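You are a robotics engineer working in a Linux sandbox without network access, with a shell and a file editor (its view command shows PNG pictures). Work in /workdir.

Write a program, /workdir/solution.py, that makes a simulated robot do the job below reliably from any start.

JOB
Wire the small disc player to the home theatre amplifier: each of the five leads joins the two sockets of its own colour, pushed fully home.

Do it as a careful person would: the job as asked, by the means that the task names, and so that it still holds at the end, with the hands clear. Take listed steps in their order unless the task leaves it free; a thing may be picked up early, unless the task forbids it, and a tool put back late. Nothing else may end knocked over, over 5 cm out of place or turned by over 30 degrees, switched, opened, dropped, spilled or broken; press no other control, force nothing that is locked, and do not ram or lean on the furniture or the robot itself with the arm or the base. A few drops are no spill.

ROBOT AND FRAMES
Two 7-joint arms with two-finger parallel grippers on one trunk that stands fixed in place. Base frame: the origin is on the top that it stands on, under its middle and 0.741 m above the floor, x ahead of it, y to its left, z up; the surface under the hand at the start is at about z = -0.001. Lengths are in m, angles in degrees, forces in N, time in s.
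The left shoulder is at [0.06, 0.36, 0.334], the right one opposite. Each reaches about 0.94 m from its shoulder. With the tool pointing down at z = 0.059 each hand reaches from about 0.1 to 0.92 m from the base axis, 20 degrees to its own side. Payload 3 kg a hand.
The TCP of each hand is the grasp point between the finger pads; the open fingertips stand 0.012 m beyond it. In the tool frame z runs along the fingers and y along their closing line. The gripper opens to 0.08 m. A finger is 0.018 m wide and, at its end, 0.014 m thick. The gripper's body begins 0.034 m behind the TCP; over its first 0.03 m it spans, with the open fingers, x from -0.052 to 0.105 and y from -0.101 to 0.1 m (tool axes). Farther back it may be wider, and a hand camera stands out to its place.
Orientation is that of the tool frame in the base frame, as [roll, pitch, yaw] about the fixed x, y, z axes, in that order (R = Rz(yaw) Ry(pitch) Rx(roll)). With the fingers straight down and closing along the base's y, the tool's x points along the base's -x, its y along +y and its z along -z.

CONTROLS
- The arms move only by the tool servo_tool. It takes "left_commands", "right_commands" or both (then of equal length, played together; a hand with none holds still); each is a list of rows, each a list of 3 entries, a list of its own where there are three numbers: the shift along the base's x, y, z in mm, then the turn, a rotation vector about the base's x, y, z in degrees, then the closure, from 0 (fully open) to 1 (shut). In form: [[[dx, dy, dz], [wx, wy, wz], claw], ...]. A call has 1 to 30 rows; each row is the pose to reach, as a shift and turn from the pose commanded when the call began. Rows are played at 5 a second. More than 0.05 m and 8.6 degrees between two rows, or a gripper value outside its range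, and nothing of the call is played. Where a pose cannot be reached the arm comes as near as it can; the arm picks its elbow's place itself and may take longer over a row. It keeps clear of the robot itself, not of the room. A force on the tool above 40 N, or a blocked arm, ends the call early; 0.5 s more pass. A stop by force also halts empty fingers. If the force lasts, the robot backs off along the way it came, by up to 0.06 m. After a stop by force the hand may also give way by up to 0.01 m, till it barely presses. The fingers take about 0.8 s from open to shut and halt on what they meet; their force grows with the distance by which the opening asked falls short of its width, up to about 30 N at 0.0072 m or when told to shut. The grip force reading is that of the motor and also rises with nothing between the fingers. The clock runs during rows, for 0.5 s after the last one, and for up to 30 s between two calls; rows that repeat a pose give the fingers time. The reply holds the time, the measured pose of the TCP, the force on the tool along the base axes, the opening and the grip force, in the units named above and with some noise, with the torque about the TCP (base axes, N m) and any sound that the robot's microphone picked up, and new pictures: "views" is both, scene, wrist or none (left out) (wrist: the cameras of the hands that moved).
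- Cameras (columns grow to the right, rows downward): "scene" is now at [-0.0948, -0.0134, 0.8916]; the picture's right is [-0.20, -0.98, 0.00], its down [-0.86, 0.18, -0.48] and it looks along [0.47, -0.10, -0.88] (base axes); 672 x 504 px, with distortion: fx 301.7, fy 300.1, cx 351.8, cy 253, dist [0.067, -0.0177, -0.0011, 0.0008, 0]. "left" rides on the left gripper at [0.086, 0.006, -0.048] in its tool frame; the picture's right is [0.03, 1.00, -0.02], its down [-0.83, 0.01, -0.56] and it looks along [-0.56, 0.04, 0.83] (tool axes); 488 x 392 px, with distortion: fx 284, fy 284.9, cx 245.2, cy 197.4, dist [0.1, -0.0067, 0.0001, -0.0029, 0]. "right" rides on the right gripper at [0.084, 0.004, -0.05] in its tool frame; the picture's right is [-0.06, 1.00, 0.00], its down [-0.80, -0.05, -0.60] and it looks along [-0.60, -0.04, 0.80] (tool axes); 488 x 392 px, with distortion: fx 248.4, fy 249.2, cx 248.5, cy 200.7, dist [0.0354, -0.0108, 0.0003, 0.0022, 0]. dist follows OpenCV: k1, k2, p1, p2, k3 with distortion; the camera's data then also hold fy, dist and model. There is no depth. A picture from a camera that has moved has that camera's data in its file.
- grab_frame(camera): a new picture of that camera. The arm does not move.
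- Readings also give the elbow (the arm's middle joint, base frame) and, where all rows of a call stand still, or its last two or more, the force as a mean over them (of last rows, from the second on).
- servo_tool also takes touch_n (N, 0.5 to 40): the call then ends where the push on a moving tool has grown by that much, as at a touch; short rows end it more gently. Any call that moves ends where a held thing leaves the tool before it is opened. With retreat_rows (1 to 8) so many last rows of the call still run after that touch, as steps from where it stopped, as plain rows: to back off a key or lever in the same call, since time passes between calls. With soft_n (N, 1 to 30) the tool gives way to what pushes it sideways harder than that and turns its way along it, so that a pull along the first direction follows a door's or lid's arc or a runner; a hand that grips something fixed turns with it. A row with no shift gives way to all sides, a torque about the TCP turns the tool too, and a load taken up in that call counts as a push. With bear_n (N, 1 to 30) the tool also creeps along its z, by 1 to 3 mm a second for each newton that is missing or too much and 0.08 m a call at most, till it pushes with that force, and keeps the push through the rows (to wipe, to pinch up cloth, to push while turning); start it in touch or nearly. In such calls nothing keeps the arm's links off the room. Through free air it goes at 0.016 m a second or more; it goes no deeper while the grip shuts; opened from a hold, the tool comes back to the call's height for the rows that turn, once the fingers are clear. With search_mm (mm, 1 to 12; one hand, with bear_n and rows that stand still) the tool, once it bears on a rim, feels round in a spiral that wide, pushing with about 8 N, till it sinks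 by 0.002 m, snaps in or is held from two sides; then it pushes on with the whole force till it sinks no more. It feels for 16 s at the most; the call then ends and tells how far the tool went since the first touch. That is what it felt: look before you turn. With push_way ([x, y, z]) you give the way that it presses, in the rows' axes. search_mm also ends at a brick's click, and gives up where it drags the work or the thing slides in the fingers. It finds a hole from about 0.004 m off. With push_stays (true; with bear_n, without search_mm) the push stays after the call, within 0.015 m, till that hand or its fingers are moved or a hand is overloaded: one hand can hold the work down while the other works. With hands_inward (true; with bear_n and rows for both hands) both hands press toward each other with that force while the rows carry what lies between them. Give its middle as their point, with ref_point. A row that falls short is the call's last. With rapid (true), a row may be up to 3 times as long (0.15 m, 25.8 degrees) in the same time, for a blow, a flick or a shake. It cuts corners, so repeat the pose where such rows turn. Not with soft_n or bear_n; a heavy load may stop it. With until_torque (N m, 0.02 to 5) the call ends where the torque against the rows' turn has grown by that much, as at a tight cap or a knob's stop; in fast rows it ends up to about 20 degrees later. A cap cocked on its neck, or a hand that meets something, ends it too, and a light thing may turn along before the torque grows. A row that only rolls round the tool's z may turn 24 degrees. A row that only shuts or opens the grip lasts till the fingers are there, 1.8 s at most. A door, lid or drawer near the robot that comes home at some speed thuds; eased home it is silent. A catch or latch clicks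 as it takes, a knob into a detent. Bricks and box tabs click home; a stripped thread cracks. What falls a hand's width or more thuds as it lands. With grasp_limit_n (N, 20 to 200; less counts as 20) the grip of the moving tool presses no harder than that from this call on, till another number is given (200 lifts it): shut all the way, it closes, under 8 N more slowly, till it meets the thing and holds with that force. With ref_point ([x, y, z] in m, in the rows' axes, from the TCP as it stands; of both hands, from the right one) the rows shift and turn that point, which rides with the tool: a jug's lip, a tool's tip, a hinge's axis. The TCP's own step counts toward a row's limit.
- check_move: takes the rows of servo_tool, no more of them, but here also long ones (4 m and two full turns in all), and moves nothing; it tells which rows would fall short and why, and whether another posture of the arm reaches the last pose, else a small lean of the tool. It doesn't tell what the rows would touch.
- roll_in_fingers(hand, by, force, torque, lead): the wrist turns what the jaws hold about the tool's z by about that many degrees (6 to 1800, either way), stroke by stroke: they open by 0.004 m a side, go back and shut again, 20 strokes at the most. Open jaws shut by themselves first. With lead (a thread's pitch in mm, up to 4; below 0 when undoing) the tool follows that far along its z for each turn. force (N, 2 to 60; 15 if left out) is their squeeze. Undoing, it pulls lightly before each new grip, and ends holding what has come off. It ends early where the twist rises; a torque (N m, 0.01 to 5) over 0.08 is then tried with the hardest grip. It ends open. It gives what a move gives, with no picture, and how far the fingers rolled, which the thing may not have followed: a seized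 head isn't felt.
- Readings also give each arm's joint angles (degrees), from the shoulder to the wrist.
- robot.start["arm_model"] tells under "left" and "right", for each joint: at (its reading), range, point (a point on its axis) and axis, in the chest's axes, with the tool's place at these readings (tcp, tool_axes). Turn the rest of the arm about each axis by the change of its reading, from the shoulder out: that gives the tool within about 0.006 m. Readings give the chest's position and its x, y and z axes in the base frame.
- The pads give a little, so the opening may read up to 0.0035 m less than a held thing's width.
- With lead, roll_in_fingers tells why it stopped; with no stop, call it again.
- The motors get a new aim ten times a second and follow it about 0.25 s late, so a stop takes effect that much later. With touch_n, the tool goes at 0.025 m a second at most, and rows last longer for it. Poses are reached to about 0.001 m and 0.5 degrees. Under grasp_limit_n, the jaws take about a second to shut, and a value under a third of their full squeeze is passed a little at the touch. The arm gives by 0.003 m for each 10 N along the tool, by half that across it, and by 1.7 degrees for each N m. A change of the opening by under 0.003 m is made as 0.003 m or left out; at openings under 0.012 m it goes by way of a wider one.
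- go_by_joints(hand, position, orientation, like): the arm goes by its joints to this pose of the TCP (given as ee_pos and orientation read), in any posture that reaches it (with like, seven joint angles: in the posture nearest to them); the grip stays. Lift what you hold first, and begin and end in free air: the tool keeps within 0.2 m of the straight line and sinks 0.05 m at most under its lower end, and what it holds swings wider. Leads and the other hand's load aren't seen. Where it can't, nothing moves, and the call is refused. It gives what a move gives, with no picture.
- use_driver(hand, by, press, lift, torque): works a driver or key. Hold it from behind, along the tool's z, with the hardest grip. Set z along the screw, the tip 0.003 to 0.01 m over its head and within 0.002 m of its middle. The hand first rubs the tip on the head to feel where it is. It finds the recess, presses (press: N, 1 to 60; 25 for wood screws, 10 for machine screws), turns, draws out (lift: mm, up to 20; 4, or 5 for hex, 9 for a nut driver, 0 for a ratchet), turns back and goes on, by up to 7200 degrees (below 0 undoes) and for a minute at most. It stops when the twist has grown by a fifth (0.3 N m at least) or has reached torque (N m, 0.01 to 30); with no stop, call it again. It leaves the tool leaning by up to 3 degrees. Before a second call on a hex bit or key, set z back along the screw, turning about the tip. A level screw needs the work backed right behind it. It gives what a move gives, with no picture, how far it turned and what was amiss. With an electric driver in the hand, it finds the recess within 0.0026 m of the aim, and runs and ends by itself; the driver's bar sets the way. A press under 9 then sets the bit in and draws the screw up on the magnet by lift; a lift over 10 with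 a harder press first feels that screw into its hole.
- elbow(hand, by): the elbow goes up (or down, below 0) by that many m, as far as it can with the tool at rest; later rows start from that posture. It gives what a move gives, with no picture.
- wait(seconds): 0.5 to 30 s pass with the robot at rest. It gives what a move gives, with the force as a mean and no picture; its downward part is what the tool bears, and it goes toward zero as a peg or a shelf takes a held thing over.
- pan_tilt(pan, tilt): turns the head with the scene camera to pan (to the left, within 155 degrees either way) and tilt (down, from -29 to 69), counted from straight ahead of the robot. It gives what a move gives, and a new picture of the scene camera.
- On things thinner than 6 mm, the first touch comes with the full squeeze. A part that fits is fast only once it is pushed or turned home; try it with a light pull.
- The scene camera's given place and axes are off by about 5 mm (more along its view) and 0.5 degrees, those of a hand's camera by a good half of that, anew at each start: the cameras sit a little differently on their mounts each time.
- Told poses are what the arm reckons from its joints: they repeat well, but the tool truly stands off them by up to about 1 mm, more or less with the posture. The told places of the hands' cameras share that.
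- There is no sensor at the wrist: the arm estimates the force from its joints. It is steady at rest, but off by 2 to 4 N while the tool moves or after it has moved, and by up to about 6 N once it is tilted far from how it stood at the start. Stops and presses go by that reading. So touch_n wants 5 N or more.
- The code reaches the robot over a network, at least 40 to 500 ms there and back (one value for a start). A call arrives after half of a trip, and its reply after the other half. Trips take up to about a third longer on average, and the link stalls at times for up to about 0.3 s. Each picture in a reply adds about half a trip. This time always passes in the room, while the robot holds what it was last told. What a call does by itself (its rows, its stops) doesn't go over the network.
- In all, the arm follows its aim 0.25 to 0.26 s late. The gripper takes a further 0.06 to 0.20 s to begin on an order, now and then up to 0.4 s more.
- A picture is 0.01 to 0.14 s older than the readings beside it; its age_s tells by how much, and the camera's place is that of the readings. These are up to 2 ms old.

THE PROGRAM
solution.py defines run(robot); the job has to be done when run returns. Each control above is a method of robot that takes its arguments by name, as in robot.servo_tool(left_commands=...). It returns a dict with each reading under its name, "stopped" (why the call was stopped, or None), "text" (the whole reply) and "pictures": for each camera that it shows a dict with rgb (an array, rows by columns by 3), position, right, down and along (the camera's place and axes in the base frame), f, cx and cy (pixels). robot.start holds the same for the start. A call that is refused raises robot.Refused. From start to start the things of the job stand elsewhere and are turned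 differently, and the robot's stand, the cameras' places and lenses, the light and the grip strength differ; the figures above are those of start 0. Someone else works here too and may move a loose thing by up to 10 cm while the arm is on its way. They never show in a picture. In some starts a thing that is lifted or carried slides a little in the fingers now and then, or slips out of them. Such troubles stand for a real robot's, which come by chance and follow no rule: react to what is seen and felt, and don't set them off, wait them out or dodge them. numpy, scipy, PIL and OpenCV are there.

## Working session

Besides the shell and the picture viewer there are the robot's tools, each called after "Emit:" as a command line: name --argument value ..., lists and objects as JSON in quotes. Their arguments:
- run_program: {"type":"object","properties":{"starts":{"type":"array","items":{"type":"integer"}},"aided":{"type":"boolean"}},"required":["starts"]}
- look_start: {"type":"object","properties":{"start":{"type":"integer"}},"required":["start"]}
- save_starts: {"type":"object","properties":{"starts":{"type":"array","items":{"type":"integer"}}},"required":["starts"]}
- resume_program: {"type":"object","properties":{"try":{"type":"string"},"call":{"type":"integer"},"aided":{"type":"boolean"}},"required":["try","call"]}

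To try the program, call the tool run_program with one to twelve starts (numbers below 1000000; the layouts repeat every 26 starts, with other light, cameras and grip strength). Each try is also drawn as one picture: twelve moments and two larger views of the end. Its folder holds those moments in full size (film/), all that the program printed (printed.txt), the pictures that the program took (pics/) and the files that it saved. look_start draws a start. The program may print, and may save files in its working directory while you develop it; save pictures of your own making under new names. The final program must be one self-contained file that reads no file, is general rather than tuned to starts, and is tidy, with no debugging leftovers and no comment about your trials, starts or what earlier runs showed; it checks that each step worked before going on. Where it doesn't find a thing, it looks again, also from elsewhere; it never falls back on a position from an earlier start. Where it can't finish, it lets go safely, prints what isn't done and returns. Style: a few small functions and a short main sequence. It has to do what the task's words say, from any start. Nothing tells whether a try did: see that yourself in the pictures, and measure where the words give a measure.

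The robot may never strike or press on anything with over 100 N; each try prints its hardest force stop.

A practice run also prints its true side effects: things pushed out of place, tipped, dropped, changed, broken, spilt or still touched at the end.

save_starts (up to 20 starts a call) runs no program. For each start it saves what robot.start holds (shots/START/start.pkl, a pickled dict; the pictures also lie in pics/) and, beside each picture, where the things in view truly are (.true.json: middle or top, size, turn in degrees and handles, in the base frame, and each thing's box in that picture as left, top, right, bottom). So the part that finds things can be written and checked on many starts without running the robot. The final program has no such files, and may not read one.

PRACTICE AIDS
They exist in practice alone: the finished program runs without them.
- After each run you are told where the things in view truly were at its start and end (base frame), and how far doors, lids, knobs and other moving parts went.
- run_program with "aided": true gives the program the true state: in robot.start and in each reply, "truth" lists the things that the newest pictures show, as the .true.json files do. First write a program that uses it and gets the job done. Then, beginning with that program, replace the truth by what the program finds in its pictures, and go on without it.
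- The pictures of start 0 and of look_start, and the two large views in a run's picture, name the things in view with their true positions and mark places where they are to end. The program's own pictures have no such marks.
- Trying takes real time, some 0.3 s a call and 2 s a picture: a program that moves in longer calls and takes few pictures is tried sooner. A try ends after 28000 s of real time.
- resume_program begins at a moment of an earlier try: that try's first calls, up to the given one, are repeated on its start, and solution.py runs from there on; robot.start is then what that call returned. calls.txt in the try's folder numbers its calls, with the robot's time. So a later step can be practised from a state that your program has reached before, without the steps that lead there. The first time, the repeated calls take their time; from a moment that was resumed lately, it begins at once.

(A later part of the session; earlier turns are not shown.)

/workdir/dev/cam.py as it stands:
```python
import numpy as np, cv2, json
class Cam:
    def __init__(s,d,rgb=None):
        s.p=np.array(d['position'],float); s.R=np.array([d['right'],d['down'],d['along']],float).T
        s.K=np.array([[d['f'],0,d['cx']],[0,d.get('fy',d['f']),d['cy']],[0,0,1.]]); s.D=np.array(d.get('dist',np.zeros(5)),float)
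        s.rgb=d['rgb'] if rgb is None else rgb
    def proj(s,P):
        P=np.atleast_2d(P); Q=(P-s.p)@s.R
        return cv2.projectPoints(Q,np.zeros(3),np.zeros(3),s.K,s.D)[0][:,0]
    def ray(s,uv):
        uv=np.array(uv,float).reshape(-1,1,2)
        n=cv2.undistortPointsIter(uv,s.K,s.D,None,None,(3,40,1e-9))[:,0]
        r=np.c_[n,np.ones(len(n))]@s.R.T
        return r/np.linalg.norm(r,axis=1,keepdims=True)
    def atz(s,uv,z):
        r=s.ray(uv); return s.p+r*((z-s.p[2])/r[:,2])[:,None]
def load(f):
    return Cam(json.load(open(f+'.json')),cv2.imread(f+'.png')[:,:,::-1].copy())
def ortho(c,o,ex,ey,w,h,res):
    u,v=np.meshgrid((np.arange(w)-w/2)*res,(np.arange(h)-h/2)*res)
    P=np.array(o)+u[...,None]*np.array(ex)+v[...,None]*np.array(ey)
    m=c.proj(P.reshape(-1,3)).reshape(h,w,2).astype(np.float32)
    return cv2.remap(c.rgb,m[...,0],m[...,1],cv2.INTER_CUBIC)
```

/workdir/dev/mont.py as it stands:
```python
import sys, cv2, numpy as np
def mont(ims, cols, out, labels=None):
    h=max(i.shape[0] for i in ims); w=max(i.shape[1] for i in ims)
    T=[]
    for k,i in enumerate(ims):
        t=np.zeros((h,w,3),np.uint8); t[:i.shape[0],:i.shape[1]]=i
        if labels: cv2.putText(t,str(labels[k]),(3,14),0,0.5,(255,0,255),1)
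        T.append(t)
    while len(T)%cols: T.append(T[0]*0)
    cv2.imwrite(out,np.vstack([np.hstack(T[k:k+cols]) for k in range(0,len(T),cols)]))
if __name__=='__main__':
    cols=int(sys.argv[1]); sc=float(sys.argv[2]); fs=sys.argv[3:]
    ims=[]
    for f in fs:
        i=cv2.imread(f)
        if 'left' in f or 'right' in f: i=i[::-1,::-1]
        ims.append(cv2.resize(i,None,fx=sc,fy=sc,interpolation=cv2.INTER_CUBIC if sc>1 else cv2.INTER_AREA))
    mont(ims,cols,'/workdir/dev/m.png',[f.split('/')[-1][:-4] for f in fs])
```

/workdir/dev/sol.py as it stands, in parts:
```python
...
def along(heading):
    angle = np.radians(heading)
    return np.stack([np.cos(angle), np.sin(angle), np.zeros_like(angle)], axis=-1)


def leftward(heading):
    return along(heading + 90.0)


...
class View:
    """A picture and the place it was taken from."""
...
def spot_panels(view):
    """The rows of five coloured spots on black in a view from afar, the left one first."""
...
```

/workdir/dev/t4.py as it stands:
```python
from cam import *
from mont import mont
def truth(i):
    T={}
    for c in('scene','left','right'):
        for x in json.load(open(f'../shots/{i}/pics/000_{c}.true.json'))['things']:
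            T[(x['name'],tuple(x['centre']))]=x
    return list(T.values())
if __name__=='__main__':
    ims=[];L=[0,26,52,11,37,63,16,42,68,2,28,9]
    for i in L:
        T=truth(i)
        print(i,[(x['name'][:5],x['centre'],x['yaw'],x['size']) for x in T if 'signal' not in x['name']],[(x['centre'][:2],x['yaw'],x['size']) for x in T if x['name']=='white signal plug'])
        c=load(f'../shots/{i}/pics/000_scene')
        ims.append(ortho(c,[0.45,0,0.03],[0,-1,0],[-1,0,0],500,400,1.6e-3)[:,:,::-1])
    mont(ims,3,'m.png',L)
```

```bash
cd /workdir; ls runs/005_start0 runs/005_start0/pics runs/004_start0/pics runs/009_start11/pics; cat runs/005_start0/calls.txt | cut -c1-200; nproc; free -g
```

```text
runs/004_start0/pics:
000_left.json
000_left.png
000_right.json
000_right.png
000_scene.json
000_scene.png
002_left.json
002_left.png
004_left.json
004_left.png
005_right.json
005_right.png
006_left.json
006_left.png
008_left.json
008_left.png
010_left.json
010_left.png
011_right.json
011_right.png
012_left.json
012_left.png
013_right.json
013_right.png
014_left.json
014_left.png
016_right.json
016_right.png
028_right.json
028_right.png
029_left.json
029_left.png

runs/005_start0:
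calls.txt
film
film.png
pics
printed.txt
solution.py

runs/005_start0/pics:
030_left.json
030_left.png
032_left.json
032_left.png
033_left.json
033_left.png
035_left.json
035_left.png
036_left.json
036_left.png
037_left.json
037_left.png
038_left.json
038_left.png
040_left.json
040_left.png
041_left.json
041_left.png
042_left.json
042_left.png
043_left.json
043_left.png
045_left.json
045_left.png
046_left.json
046_left.png
047_left.json
047_left.png
048_left.json
048_left.png
050_left.json
050_left.png
051_left.json
051_left.png
052_left.json
052_left.png
053_left.json
053_left.png
055_left.json
055_left.png
056_left.json
056_left.png
057_left.json
057_left.png
058_right.json
058_right.png

runs/009_start11/pics:
000_left.json
000_left.png
000_right.json
000_right.png
000_scene.json
000_scene.png
001_right.json
001_right.png
001_scene.json
001_scene.png
002_left.json
002_left.png
002_scene.json
002_scene.png
007_left.json
007_left.png
008_left.json
008_left.png
009_left.json
009_left.png
011_left.json
011_left.png
016_left.json
016_left.png
017_left.json
017_left.png
024_right.json
024_right.png
024_scene.json
024_scene.png
029_right.json
029_right.png
030_right.json
030_right.png
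031_right.json
031_right.png
033_right.json
033_right.png
1 2.6 s servo_tool
2 5.1 s servo_tool
3 6.3 s servo_tool
4 6.5 s grab_frame
5 9.0 s servo_tool
6 10.0 s servo_tool
7 11.2 s servo_tool
8 12.2 s servo_tool
9 12.5 s grab_frame
10 13.7 s servo_tool
11 15.3 s servo_tool
12 16.3 s servo_tool
13 16.6 s grab_frame
14 18.0 s servo_tool
15 19.3 s servo_tool
16 20.6 s servo_tool
17 21.8 s servo_tool
18 23.1 s servo_tool
19 24.4 s servo_tool
20 25.7 s servo_tool
21 27.0 s servo_tool
22 28.3 s servo_tool
23 28.4 s grab_frame
24 28.7 s grab_frame
25 29.6 s servo_tool
26 30.9 s servo_tool
27 32.3 s servo_tool
28 33.7 s servo_tool
29 35.1 s servo_tool
30 36.4 s servo_tool
31 37.8 s servo_tool
32 39.1 s servo_tool
33 40.5 s servo_tool
34 41.9 s servo_tool
35 43.3 s servo_tool
36 44.6 s servo_tool
37 46.0 s servo_tool
38 47.4 s servo_tool
39 48.8 s servo_tool
40 50.1 s servo_tool
41 51.5 s servo_tool
42 52.9 s servo_tool
43 55.4 s servo_tool
44 57.0 s servo_tool
45 58.3 s servo_tool
46 59.8 s servo_tool
47 60.1 s grab_frame
48 60.3 s check_move
49 60.5 s check_move
2
               total        used        free      shared  buff/cache   available
Mem:               3           0           3           0           0           3
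Swap:              0           0           0
```

View /workdir/start0/pics/000_scene.png

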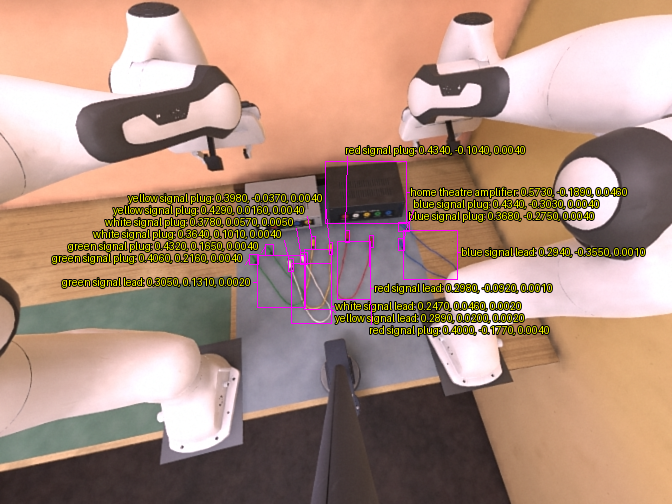

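View /workdir/start0/pics/000_left.png

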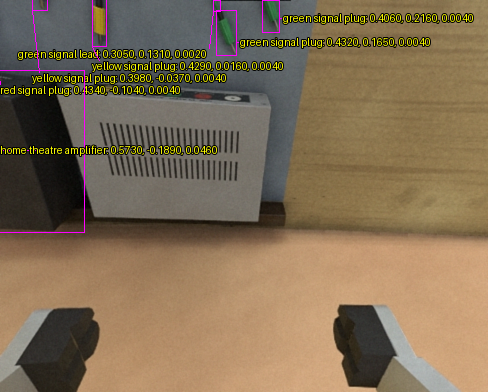

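```bash
cd /workdir/dev; R=../runs/005_start0/pics; python3 mont.py 3 1.0 $R/030_left.png $R/033_left.png $R/036_left.png $R/038_left.png $R/042_left.png $R/048_left.png $R/053_left.png $R/056_left.png $R/057_left.png; cat ../runs/005_start0/solution.py | tail -40; cut -c1-260 ../runs/005_start0/printed.txt | head -60
```

```text
        s.n=0
    def move(s,h,p=None,R=None,c=None,step=0.04,views=None,hold=0,**kw):
        p=s.p[h] if p is None else np.array(p,float); R=s.R[h] if R is None else R; c=s.c[h] if c is None else c
        d=p-s.p[h]; w=(R*s.R[h].inv()).as_rotvec(degrees=True)
        n=int(max(1,np.ceil(np.linalg.norm(d)/step),np.ceil(np.linalg.norm(w)/8)))
        rows=[[list(d*1000*k/n),list(w*k/n),c] for k in range(1,n+1)]
        rows+=rows[-1:]*hold
        if views: kw['views']=views
        t=time.time()
        r=s.r.servo_tool(**{h+'_commands':rows},**kw)
        s.last=r; s.p[h]=p; s.R[h]=R; s.c[h]=c
        print(h,'t',r['t'],'real %.1f'%(time.time()-t),'cmd',np.round(p,4),'pos',r[h+'_ee_pos'],r[h+'_orientation'],'F',r[h+'_wrist_force'],'T',r[h+'_torque'],'gap',r[h+'_finger_gap'],r[h+'_grasp_force'],r['stopped'])
        if r['stopped'] or np.linalg.norm(p-r[h+'_ee_pos'])>0.01: print('   >>',[l for l in r['text'].split('\n') if not l.startswith(('left_','right_','chest','head','t:'))])
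        print('      q',r[h+'_joint angles'],r[h+'_elbow'],[ (k,r[k]) for k in r if not k.startswith(('left','right','chest','head','t','pictures','stopped'))])
        if r['stopped']:
            s.p[h]=np.array(r[h+'_ee_pos']); s.R[h]=Rot.from_euler('xyz',r[h+'_orientation'],degrees=True)
        return r
    def pic(s,cam):
        r=s.r.grab_frame(camera=cam)
        return r
def hv(a): return np.array([np.cos(np.radians(a)),np.sin(np.radians(a)),0])
def tr(r):
    print('      truth',[(x['name'][:6],x['centre'],x.get('yaw'),x.get('tilt')) for x in r['truth'] if 'yellow signal plug' in x['name'] or 'signal' not in x['name']])
def run(robot):
    b=Bot(robot)
    Z=np.array([0,0,1.]); n=hv(-2)
    b.move('right',b.p['right']-n*0.03)
    for k in range(1,10):
        r=b.move('left',b.p['left']+n*0.002,hold=2,views='wrist'); tr(r)
        if r['left_wrist_force'][0]<-30: break
    r=b.move('left',b.p['left']-n*0.005,hold=2,views='wrist'); tr(r)
    for k in range(1,8):
        r=b.move('left',b.p['left']-n*0.002,hold=2,views='wrist'); tr(r)
    r=b.move('left',b.p['left']+n*0.02,step=0.002,touch_n=25,views='wrist'); tr(r)
    r=b.move('left',c=0.75,views='wrist'); tr(r)
    r=b.move('left',b.p['left']+Z*0.05-n*0.01,views='wrist'); tr(r)
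    r=b.move('left',b.p['left']+Z*0.05+n*0.06,tool_rot(0,-15),c=0,views='wrist'); tr(r)
    b.pic('right')
    print(robot.check_move(left_commands=[[[0,-300,0],[0,0,0],0],[[0,-600,0],[0,0,0],0]]))
    print(robot.check_move(left_commands=[[[-100,0,0],[0,0,0],0],[[-100,100,0],[0,0,60],0]]))
right t 29.6 real 1.3 cmd [ 0.4116 -0.2154  0.108 ] pos [0.4109, -0.2152, 0.1084] [-179.9, 29.5, -104.1] F [0.1, 0.2, -0.5] T [-0.08, 0.09, 0.04] gap 0.0799 0.0 None
      q [52.6, 1.0, -30.4, 158.4, 85.3, 23.9, -134.5] [0.1399, -0.324, 0.649] [('stops so far', '1, the hardest at 60 N')]
left t 30.9 real 2.4 cmd [0.4709 0.0226 0.0476] pos [0.4718, 0.0218, 0.0476] [180.0, 10.1, 177.2] F [-12.2, -3.8, -2.2] T [0.17, -0.15, -0.07] gap 0.0095 30.1 None
      q [28.7, 27.6, 7.6, 132.2, -37.4, 14.7, 68.1] [0.247, 0.246, 0.5761] [('stops so far', '1, the hardest at 60 N')]
      truth [('yellow', [0.43, 0.016, 0.004], 75.0, 90), ('yellow', [0.479, 0.022, 0.038], 86.0, 91), ('small ', [0.586, 0.094, 0.032], -91.0, 0)]
left t 32.3 real 2.9 cmd [0.4729 0.0226 0.0476] pos [0.4741, 0.0215, 0.0475] [-179.9, 10.1, 177.2] F [-10.6, -5.8, -2.3] T [0.19, -0.01, -0.1] gap 0.0095 29.5 None
      q [28.4, 27.8, 7.7, 131.9, -37.2, 14.8, 67.7] [0.2481, 0.246, 0.5759] [('stops so far', '1, the hardest at 60 N')]
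      truth [('yellow', [0.43, 0.016, 0.004], 74.0, 90), ('yellow', [0.481, 0.021, 0.038], 86.0, 91), ('small ', [0.587, 0.094, 0.032], -91.0, 0)]
left t 33.7 real 2.5 cmd [0.4749 0.0225 0.0476] pos [0.4745, 0.0216, 0.0475] [180.0, 10.0, 177.2] F [-14.0, -4.6, -1.0] T [0.19, 0.02, -0.06] gap 0.0095 30.1 None
      q [28.3, 27.8, 7.8, 131.8, -37.0, 14.9, 67.5] [0.2479, 0.246, 0.575] [('stops so far', '1, the hardest at 60 N')]
      truth [('yellow', [0.43, 0.016, 0.004], 74.0, 90), ('yellow', [0.482, 0.021, 0.038], 86.0, 91), ('small ', [0.588, 0.094, 0.032], -91.0, 0)]
left t 35.1 real 2.2 cmd [0.4769 0.0224 0.0476] pos [0.4751, 0.0216, 0.0477] [-180.0, 9.9, 177.2] F [-18.4, -3.3, -0.5] T [0.14, -0.06, -0.05] gap 0.0095 29.9 None
      q [28.1, 27.9, 8.0, 131.7, -36.8, 15.2, 67.3] [0.249, 0.2461, 0.575] [('stops so far', '1, the hardest at 60 N')]
      truth [('yellow', [0.43, 0.016, 0.004], 74.0, 90), ('yellow', [0.482, 0.021, 0.038], 86.0, 91), ('small ', [0.588, 0.094, 0.032], -91.0, 0)]
left t 36.4 real 1.6 cmd [0.4789 0.0224 0.0476] pos [0.4754, 0.0216, 0.0477] [180.0, 9.8, 177.1] F [-23.2, -3.4, 1.2] T [0.16, -0.02, -0.02] gap 0.0095 30.4 None
      q [27.9, 27.9, 8.2, 131.6, -36.6, 15.3, 67.0] [0.2491, 0.2469, 0.575] [('stops so far', '1, the hardest at 60 N')]
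      truth [('yellow', [0.43, 0.016, 0.004], 74.0, 90), ('yellow', [0.482, 0.021, 0.038], 86.0, 91), ('small ', [0.588, 0.094, 0.032], -91.0, 0)]
left t 37.8 real 2.4 cmd [0.4809 0.0223 0.0476] pos [0.4777, 0.0218, 0.0472] [179.9, 9.6, 177.3] F [-23.1, -1.8, 0.1] T [0.11, -0.05, 0.07] gap 0.0095 30.4 None
      q [27.6, 28.1, 8.4, 131.2, -36.2, 15.6, 66.6] [0.25, 0.2469, 0.5739] [('stops so far', '1, the hardest at 60 N')]
      truth [('yellow', [0.43, 0.016, 0.004], 74.0, 90), ('yellow', [0.484, 0.022, 0.038], 87.0, 92), ('small ', [0.588, 0.095, 0.032], -91.0, 0)]
left t 39.1 real 2.3 cmd [0.4829 0.0222 0.0476] pos [0.4787, 0.0218, 0.0473] [179.8, 9.6, 177.3] F [-25.0, 0.2, 0.6] T [0.11, 0.01, 0.14] gap 0.0095 30.3 None
      q [27.6, 28.2, 8.4, 131.1, -36.1, 15.8, 66.6] [0.25, 0.2469, 0.5739] [('stops so far', '1, the hardest at 60 N')]
      truth [('yellow', [0.43, 0.016, 0.004], 74.0, 90), ('yellow', [0.485, 0.022, 0.038], 87.0, 92), ('small ', [0.588, 0.095, 0.032], -91.0, 0)]
left t 40.5 real 2.2 cmd [0.4849 0.0221 0.0476] pos [0.4797, 0.0218, 0.0473] [179.8, 9.5, 177.2] F [-28.5, 0.1, 1.6] T [0.1, -0.04, 0.09] gap 0.0095 29.7 None
      q [27.3, 28.3, 8.7, 130.9, -35.9, 15.9, 66.1] [0.251, 0.2469, 0.5739] [('heard', 'snap'), ('stops so far', '1, the hardest at 60 N')]
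      truth [('yellow', [0.43, 0.016, 0.004], 74.0, 90), ('yellow', [0.486, 0.022, 0.038], 87.0, 92), ('small ', [0.588, 0.095, 0.032], -91.0, 0)]
left t 41.9 real 1.9 cmd [0.4869 0.0221 0.0476] pos [0.4803, 0.0219, 0.0471] [179.8, 9.5, 177.2] F [-30.5, 0.4, 2.2] T [0.08, -0.02, 0.1] gap 0.0095 29.5 None
      q [27.2, 28.4, 8.8, 130.8, -35.8, 16.1, 65.9] [0.2519, 0.2481, 0.5731] [('stops so far', '1, the hardest at 60 N')]
      truth [('yellow', [0.43, 0.016, 0.004], 74.0, 90), ('yellow', [0.486, 0.022, 0.038], 87.0, 92), ('small ', [0.588, 0.095, 0.032], -91.0, 0)]
left t 43.3 real 1.8 cmd [0.4819 0.0222 0.0476] pos [0.4803, 0.0219, 0.0471] [180.0, 9.7, 177.4] F [-17.2, -2.5, -1.3] T [0.06, -0.01, 0.06] gap 0.0095 30.2 None
      q [27.4, 28.4, 8.5, 130.9, -36.0, 15.7, 66.3] [0.2512, 0.2469, 0.5727] [('stops so far', '1, the hardest at 60 N')]
      truth [('yellow', [0.43, 0.016, 0.004], 74.0, 90), ('yellow', [0.486, 0.022, 0.038], 87.0, 92), ('small ', [0.588, 0.095, 0.032], -91.0, 0)]
left t 44.6 real 1.9 cmd [0.4799 0.0223 0.0476] pos [0.4803, 0.0219, 0.0471] [-180.0, 9.8, 177.5] F [-11.8, -2.6, -2.4] T [0.06, -0.01, 0.03] gap 0.0095 30.1 None
      q [27.6, 28.3, 8.3, 130.9, -36.1, 15.6, 66.5] [0.2512, 0.2469, 0.5727] [('stops so far', '1, the hardest at 60 N')]
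      truth [('yellow', [0.43, 0.016, 0.004], 74.0, 90), ('yellow', [0.486, 0.022, 0.038], 87.0, 92), ('small ', [0.588, 0.095, 0.032], -91.0, 0)]
left t 46.0 real 2.4 cmd [0.4779 0.0224 0.0476] pos [0.4803, 0.0219, 0.0471] [-179.9, 9.9, 177.6] F [-6.4, -4.7, -4.1] T [0.04, -0.03, 0.01] gap 0.0095 30.2 None
      q [27.7, 28.3, 8.1, 131.0, -36.2, 15.3, 66.7] [0.2512, 0.2469, 0.5727] [('stops so far', '1, the hardest at 60 N')]
      truth [('yellow', [0.43, 0.016, 0.004], 74.0, 90), ('yellow', [0.486, 0.022, 0.038], 87.0, 92), ('small ', [0.588, 0.095, 0.032], -91.0, 0)]
left t 47.4 real 2.5 cmd [0.4759 0.0225 0.0476] pos [0.48, 0.0222, 0.0471] [-179.8, 10.0, 177.6] F [-2.3, -6.5, -5.3] T [0.07, -0.08, -0.01] gap 0.0095 29.9 None
      q [28.0, 28.3, 7.8, 131.1, -36.5, 15.0, 67.1] [0.2502, 0.2462, 0.5738] [('stops so far', '1, the hardest at 60 N')]
      truth [('yellow', [0.43, 0.016, 0.004], 74.0, 90), ('yellow', [0.486, 0.022, 0.038], 87.0, 92), ('small ', [0.588, 0.095, 0.032], -91.0, 0)]
left t 48.8 real 2.6 cmd [0.4739 0.0225 0.0476] pos [0.4789, 0.0233, 0.0473] [-179.9, 10.3, 177.6] F [1.7, -3.9, -5.6] T [0.16, -0.05, -0.02] gap 0.0095 30.1 None
      q [28.4, 28.1, 7.4, 131.5, -37.0, 14.8, 67.6] [0.2489, 0.246, 0.574] [('stops so far', '1, the hardest at 60 N')]
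      truth [('yellow', [0.43, 0.016, 0.004], 74.0, 90), ('yellow', [0.484, 0.023, 0.038], 87.0, 92), ('small ', [0.587, 0.095, 0.032], -92.0, 0)]
left t 50.1 real 2.3 cmd [0.4719 0.0226 0.0476] pos [0.4782, 0.0237, 0.0474] [-179.9, 10.3, 177.7] F [3.9, -2.8, -6.0] T [0.17, -0.01, 0.01] gap 0.0095 29.8 None
      q [28.5, 28.0, 7.2, 131.6, -37.1, 14.7, 67.8] [0.249, 0.2461, 0.5751] [('stops so far', '1, the hardest at 60 N')]
      truth [('yellow', [0.43, 0.016, 0.004], 74.0, 90), ('yellow', [0.484, 0.024, 0.038], 87.0, 92), ('small ', [0.587, 0.095, 0.032], -92.0, 0)]
left t 51.5 real 2.5 cmd [0.4699 0.0227 0.0476] pos [0.4765, 0.0244, 0.0474] [-180.0, 10.3, 177.8] F [6.5, 0.3, -6.5] T [0.12, 0.08, 0.05] gap 0.0095 29.9 None
      q [28.8, 27.8, 6.9, 131.9, -37.3, 14.6, 68.2] [0.248, 0.245, 0.5751] [('stops so far', '1, the hardest at 60 N')]
      truth [('yellow', [0.43, 0.016, 0.004], 74.0, 90), ('yellow', [0.482, 0.024, 0.038], 87.0, 92), ('small ', [0.586, 0.096, 0.032], -92.0, 0)]
left t 52.9 real 2.8 cmd [0.4679 0.0227 0.0476] pos [0.4751, 0.0253, 0.0473] [179.9, 10.4, 177.9] F [6.8, 1.5, -5.9] T [0.13, 0.03, 0.1] gap 0.0095 30.1 None
      q [29.0, 27.6, 6.8, 132.2, -37.5, 14.5, 68.6] [0.2471, 0.245, 0.576] [('stops so far', '1, the hardest at 60 N')]
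      truth [('yellow', [0.43, 0.016, 0.004], 74.0, 90), ('yellow', [0.481, 0.025, 0.038], 87.0, 92), ('small ', [0.585, 0.096, 0.032], -93.0, 0)]
left t 55.4 real 4.6 cmd [0.4879 0.022  0.0476] pos [0.4808, 0.0222, 0.0471] [-179.9, 9.9, 177.5] F [0.5, -3.5, -4.9] T [-0.03, 0.12, 0.16] gap 0.0095 30.2 stopped in row 9 (left hand): the force on the tool changed by as much as was asked; the commanded pose 
   >> ["left joints allow a turn about the tool's z of: [300.0, -120.0]", 'stops so far: 1, the hardest at 60 N', "stopped in row 9 (left hand): the force on the tool changed by as much as was asked; the commanded pose now lies on the row's line, as far along 
      q [27.8, 28.3, 8.0, 131.0, -36.0, 15.3, 66.4] [0.2509, 0.2459, 0.573] [('stops so far', '1, the hardest at 60 N')]
      truth [('yellow', [0.43, 0.016, 0.004], 74.0, 90), ('yellow', [0.486, 0.022, 0.038], 87.0, 92), ('small ', [0.588, 0.095, 0.032], -91.0, 0)]
left t 57.0 real 2.0 cmd [0.4808 0.0222 0.0471] pos [0.4808, 0.0222, 0.047] [-179.9, 9.8, 177.5] F [-0.2, 0.0, -2.3] T [0.0, -0.06, 0.1] gap 0.0196 0.0 None
      q [27.7, 28.3, 8.1, 130.9, -35.9, 15.4, 66.3] [0.2511, 0.247, 0.5728] [('stops so far', '1, the hardest at 60 N')]
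      truth [('yellow', [0.43, 0.016, 0.004], 74.0, 90), ('yellow', [0.486, 0.022, 0.038], 87.0, 92), ('small ', [0.588, 0.095, 0.032], -91.0, 0)]
```

View /workdir/dev/m.png

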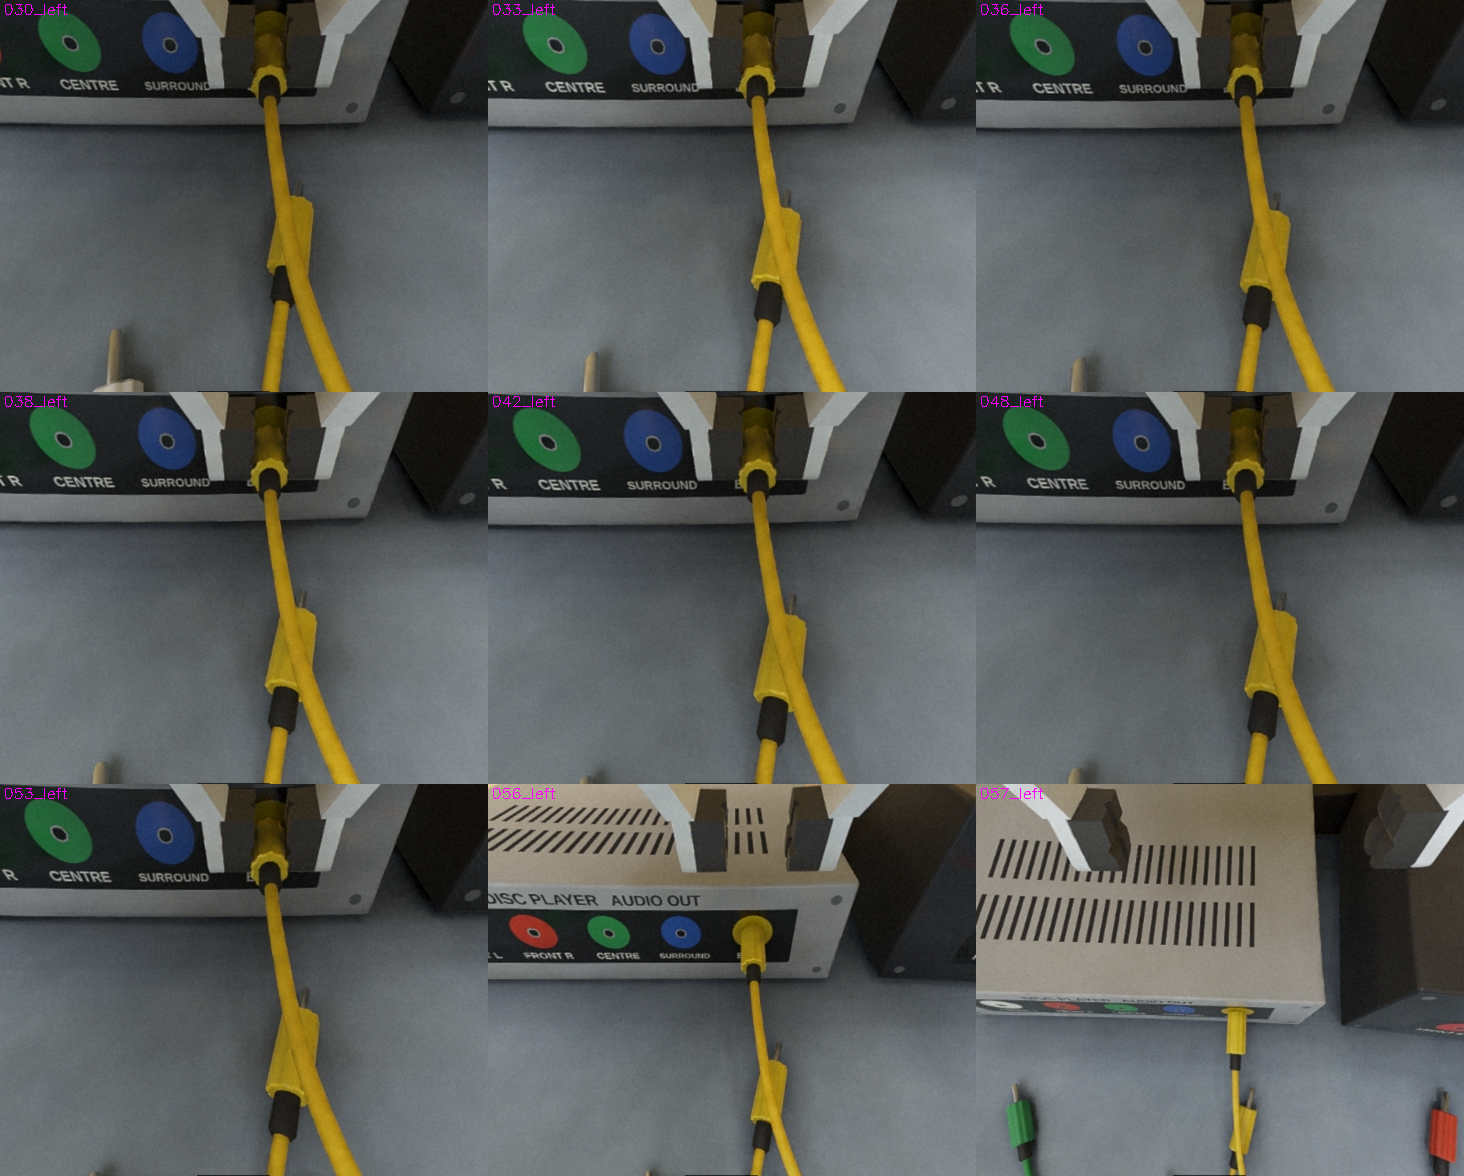

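```bash
cd /workdir/dev; python3 mont.py 3 0.8 ../shots/{1,2,3,4,9,11,16,20,25}/pics/000_scene.png; cat > t7.py <<'E'
from sol import *
import pickle
from t4 import truth
for i in range(26):
    d=pickle.load(open(f'../shots/{i}/start.pkl','rb'))
    P=spot_panels(View(d['pictures']['scene']))
    h=P[1].heading; n=along(h); w=P[1].middle+0.21*n
    print(i,d['left_ee_pos'],round(d['left_orientation'][2]),d['right_ee_pos'],round(d['right_orientation'][2]),np.round(P[0].middle[:2],2),np.round(P[1].middle[:2],2),round(h),'wall L %.2f R %.2f'%((w-[0.06,0.36,0])@n,(w-[0.06,-0.36,0])@n),'side %.2f'%(0.46+(np.array([0.06,-0.36,0])-P[1].middle)@leftward(h)))
print(d['arm_model']['left'])
E
python3 t7.py
```

```text
0 [0.4865, 0.1699, 0.3666] -180 [0.4935, -0.3544, 0.3066] -180 [0.51 0.09] [ 0.5  -0.19] -6 wall L 0.70 R 0.63 side 0.24
1 [0.4801, 0.2019, 0.3781] 180 [0.4526, -0.2637, 0.3681] 180 [0.51 0.1 ] [ 0.46 -0.14] -10 wall L 0.70 R 0.57 side 0.17
2 [0.5976, -0.0069, 0.3615] 180 [0.4437, -0.4799, 0.2833] -180 [0.39 0.02] [ 0.54 -0.21] 29 wall L 0.36 R 0.71 side 0.56
3 [0.5488, -0.0664, 0.3762] 180 [0.3687, -0.3844, 0.343] 180 [ 0.38 -0.  ] [ 0.53 -0.21] 37 wall L 0.25 R 0.68 side 0.63
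4 [0.5968, 0.0038, 0.2873] 180 [0.416, -0.4717, 0.3021] 180 [0.43 0.  ] [ 0.55 -0.19] 34 wall L 0.31 R 0.71 side 0.59
5 [0.5963, 0.1173, 0.3417] 180 [0.5809, -0.3274, 0.3504] 180 [0.48 0.14] [ 0.48 -0.19] 2 wall L 0.61 R 0.63 side 0.31
6 [0.4972, 0.2177, 0.3174] 180 [0.5442, -0.2617, 0.297] -180 [0.46 0.12] [ 0.49 -0.14] 3 wall L 0.61 R 0.65 side 0.26
7 [0.6541, 0.1851, 0.2849] 180 [0.4766, -0.2849, 0.338] -180 [0.5 0.1] [ 0.51 -0.18] -3 wall L 0.68 R 0.65 side 0.26
8 [0.475, 0.2268, 0.3266] -180 [0.5735, -0.3287, 0.3723] -180 [0.43 0.2 ] [ 0.45 -0.13] 0 wall L 0.60 R 0.60 side 0.23
9 [0.6182, 0.2236, 0.3385] -180 [0.5755, -0.3006, 0.3485] -180 [0.5  0.12] [ 0.44 -0.19] -11 wall L 0.68 R 0.55 side 0.22
10 [0.5347, 0.1841, 0.3424] 180 [0.6124, -0.2711, 0.2722] -180 [0.48 0.13] [ 0.49 -0.13] 4 wall L 0.60 R 0.65 side 0.26
11 [0.5189, 0.2432, 0.2855] 180 [0.6002, -0.2805, 0.3257] -180 [0.46 0.17] [ 0.5  -0.13] 7 wall L 0.58 R 0.67 side 0.28
12 [0.5556, 0.1088, 0.3201] 180 [0.4251, -0.3015, 0.292] 180 [0.48 0.06] [ 0.46 -0.18] -8 wall L 0.68 R 0.58 side 0.23
13 [0.5409, 0.138, 0.3566] 180 [0.5928, -0.3059, 0.326] -180 [0.45 0.15] [ 0.51 -0.14] 11 wall L 0.56 R 0.70 side 0.33
14 [0.6686, 0.1524, 0.3166] -180 [0.5811, -0.3718, 0.3126] -180 [0.49 0.09] [ 0.46 -0.17] -2 wall L 0.63 R 0.61 side 0.25
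15 [0.588, -0.0386, 0.3008] -180 [0.4032, -0.5481, 0.3854] -180 [ 0.49 -0.02] [ 0.56 -0.31] 15 wall L 0.52 R 0.71 side 0.54
16 [0.5579, 0.0444, 0.3244] 180 [0.4771, -0.4736, 0.2936] -180 [0.45 0.09] [ 0.55 -0.19] 11 wall L 0.59 R 0.73 side 0.39
17 [0.554, 0.1845, 0.3521] 180 [0.4821, -0.2242, 0.3472] -180 [0.47 0.18] [ 0.49 -0.11] 4 wall L 0.61 R 0.66 side 0.25
18 [0.641, 0.1453, 0.3286] 180 [0.5063, -0.313, 0.2937] -180 [0.5  0.08] [ 0.55 -0.19] 9 wall L 0.61 R 0.72 side 0.37
19 [0.5288, 0.116, 0.3041] -180 [0.5943, -0.2635, 0.3742] 180 [0.44 0.12] [ 0.42 -0.16] -1 wall L 0.58 R 0.57 side 0.25
20 [0.6204, 0.1478, 0.371] 180 [0.5439, -0.2897, 0.3638] 180 [0.44 0.12] [ 0.48 -0.14] 10 wall L 0.54 R 0.66 side 0.31
21 [0.6108, 0.1068, 0.2874] -180 [0.4837, -0.47, 0.3676] 180 [0.47 0.04] [ 0.52 -0.22] 16 wall L 0.49 R 0.69 side 0.46
22 [0.5532, 0.0486, 0.3171] 180 [0.4941, -0.336, 0.3837] 180 [0.47 0.08] [ 0.47 -0.19] 12 wall L 0.50 R 0.65 side 0.38
23 [0.6311, 0.2605, 0.2877] -180 [0.477, -0.2376, 0.3436] 180 [0.49 0.09] [ 0.46 -0.17] -11 wall L 0.71 R 0.56 side 0.20
24 [0.6008, 0.072, 0.307] -180 [0.5612, -0.3553, 0.305] -180 [0.45 0.13] [ 0.5  -0.16] 8 wall L 0.57 R 0.68 side 0.33
25 [0.6194, 0.2873, 0.3763] 180 [0.5745, -0.351, 0.3821] -180 [0.49 0.11] [ 0.45 -0.17] -11 wall L 0.70 R 0.56 side 0.20
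{'at': [4.0, 1.18, 3.43, 110.44, -0.09, 68.47, 7.42], 'range': [[-164.0, 164.0], [-99.0, 99.0], [-164.0, 164.0], [6.0, 174.0], [-164.0, 164.0], [-33.0, 179.0], [-209.0, 119.0]], 'point': [[0.06, 0.36, 0.0], [0.06, 0.36, 0.0], [0.0665, 0.3595, 0.316], [0.1483, 0.3489, 0.3143], [0.5324, 0.2988, 0.2495], [0.5324, 0.2988, 0.2495], [0.6195, 0.2874, 0.1424]], 'axis': [[0.0, 0.0, -1.0], [0.0697, 0.9976, 0.0], [-0.0205, 0.0014, -0.9998], [0.1291, 0.9916, -0.0012], [-0.9218, 0.1205, 0.3684], [0.1297, 0.9916, 0.0002], [0.0014, -0.0004, 1.0]], 'slides': [False, False, False, False, False, False, False], 'tcp': [0.6194, 0.2874, 0.0424], 'tool_axes': [[-1.0, 0.0006, 0.0014], [0.0006, 1.0, 0.0004], [-0.0014, 0.0004, -1.0]]}
```

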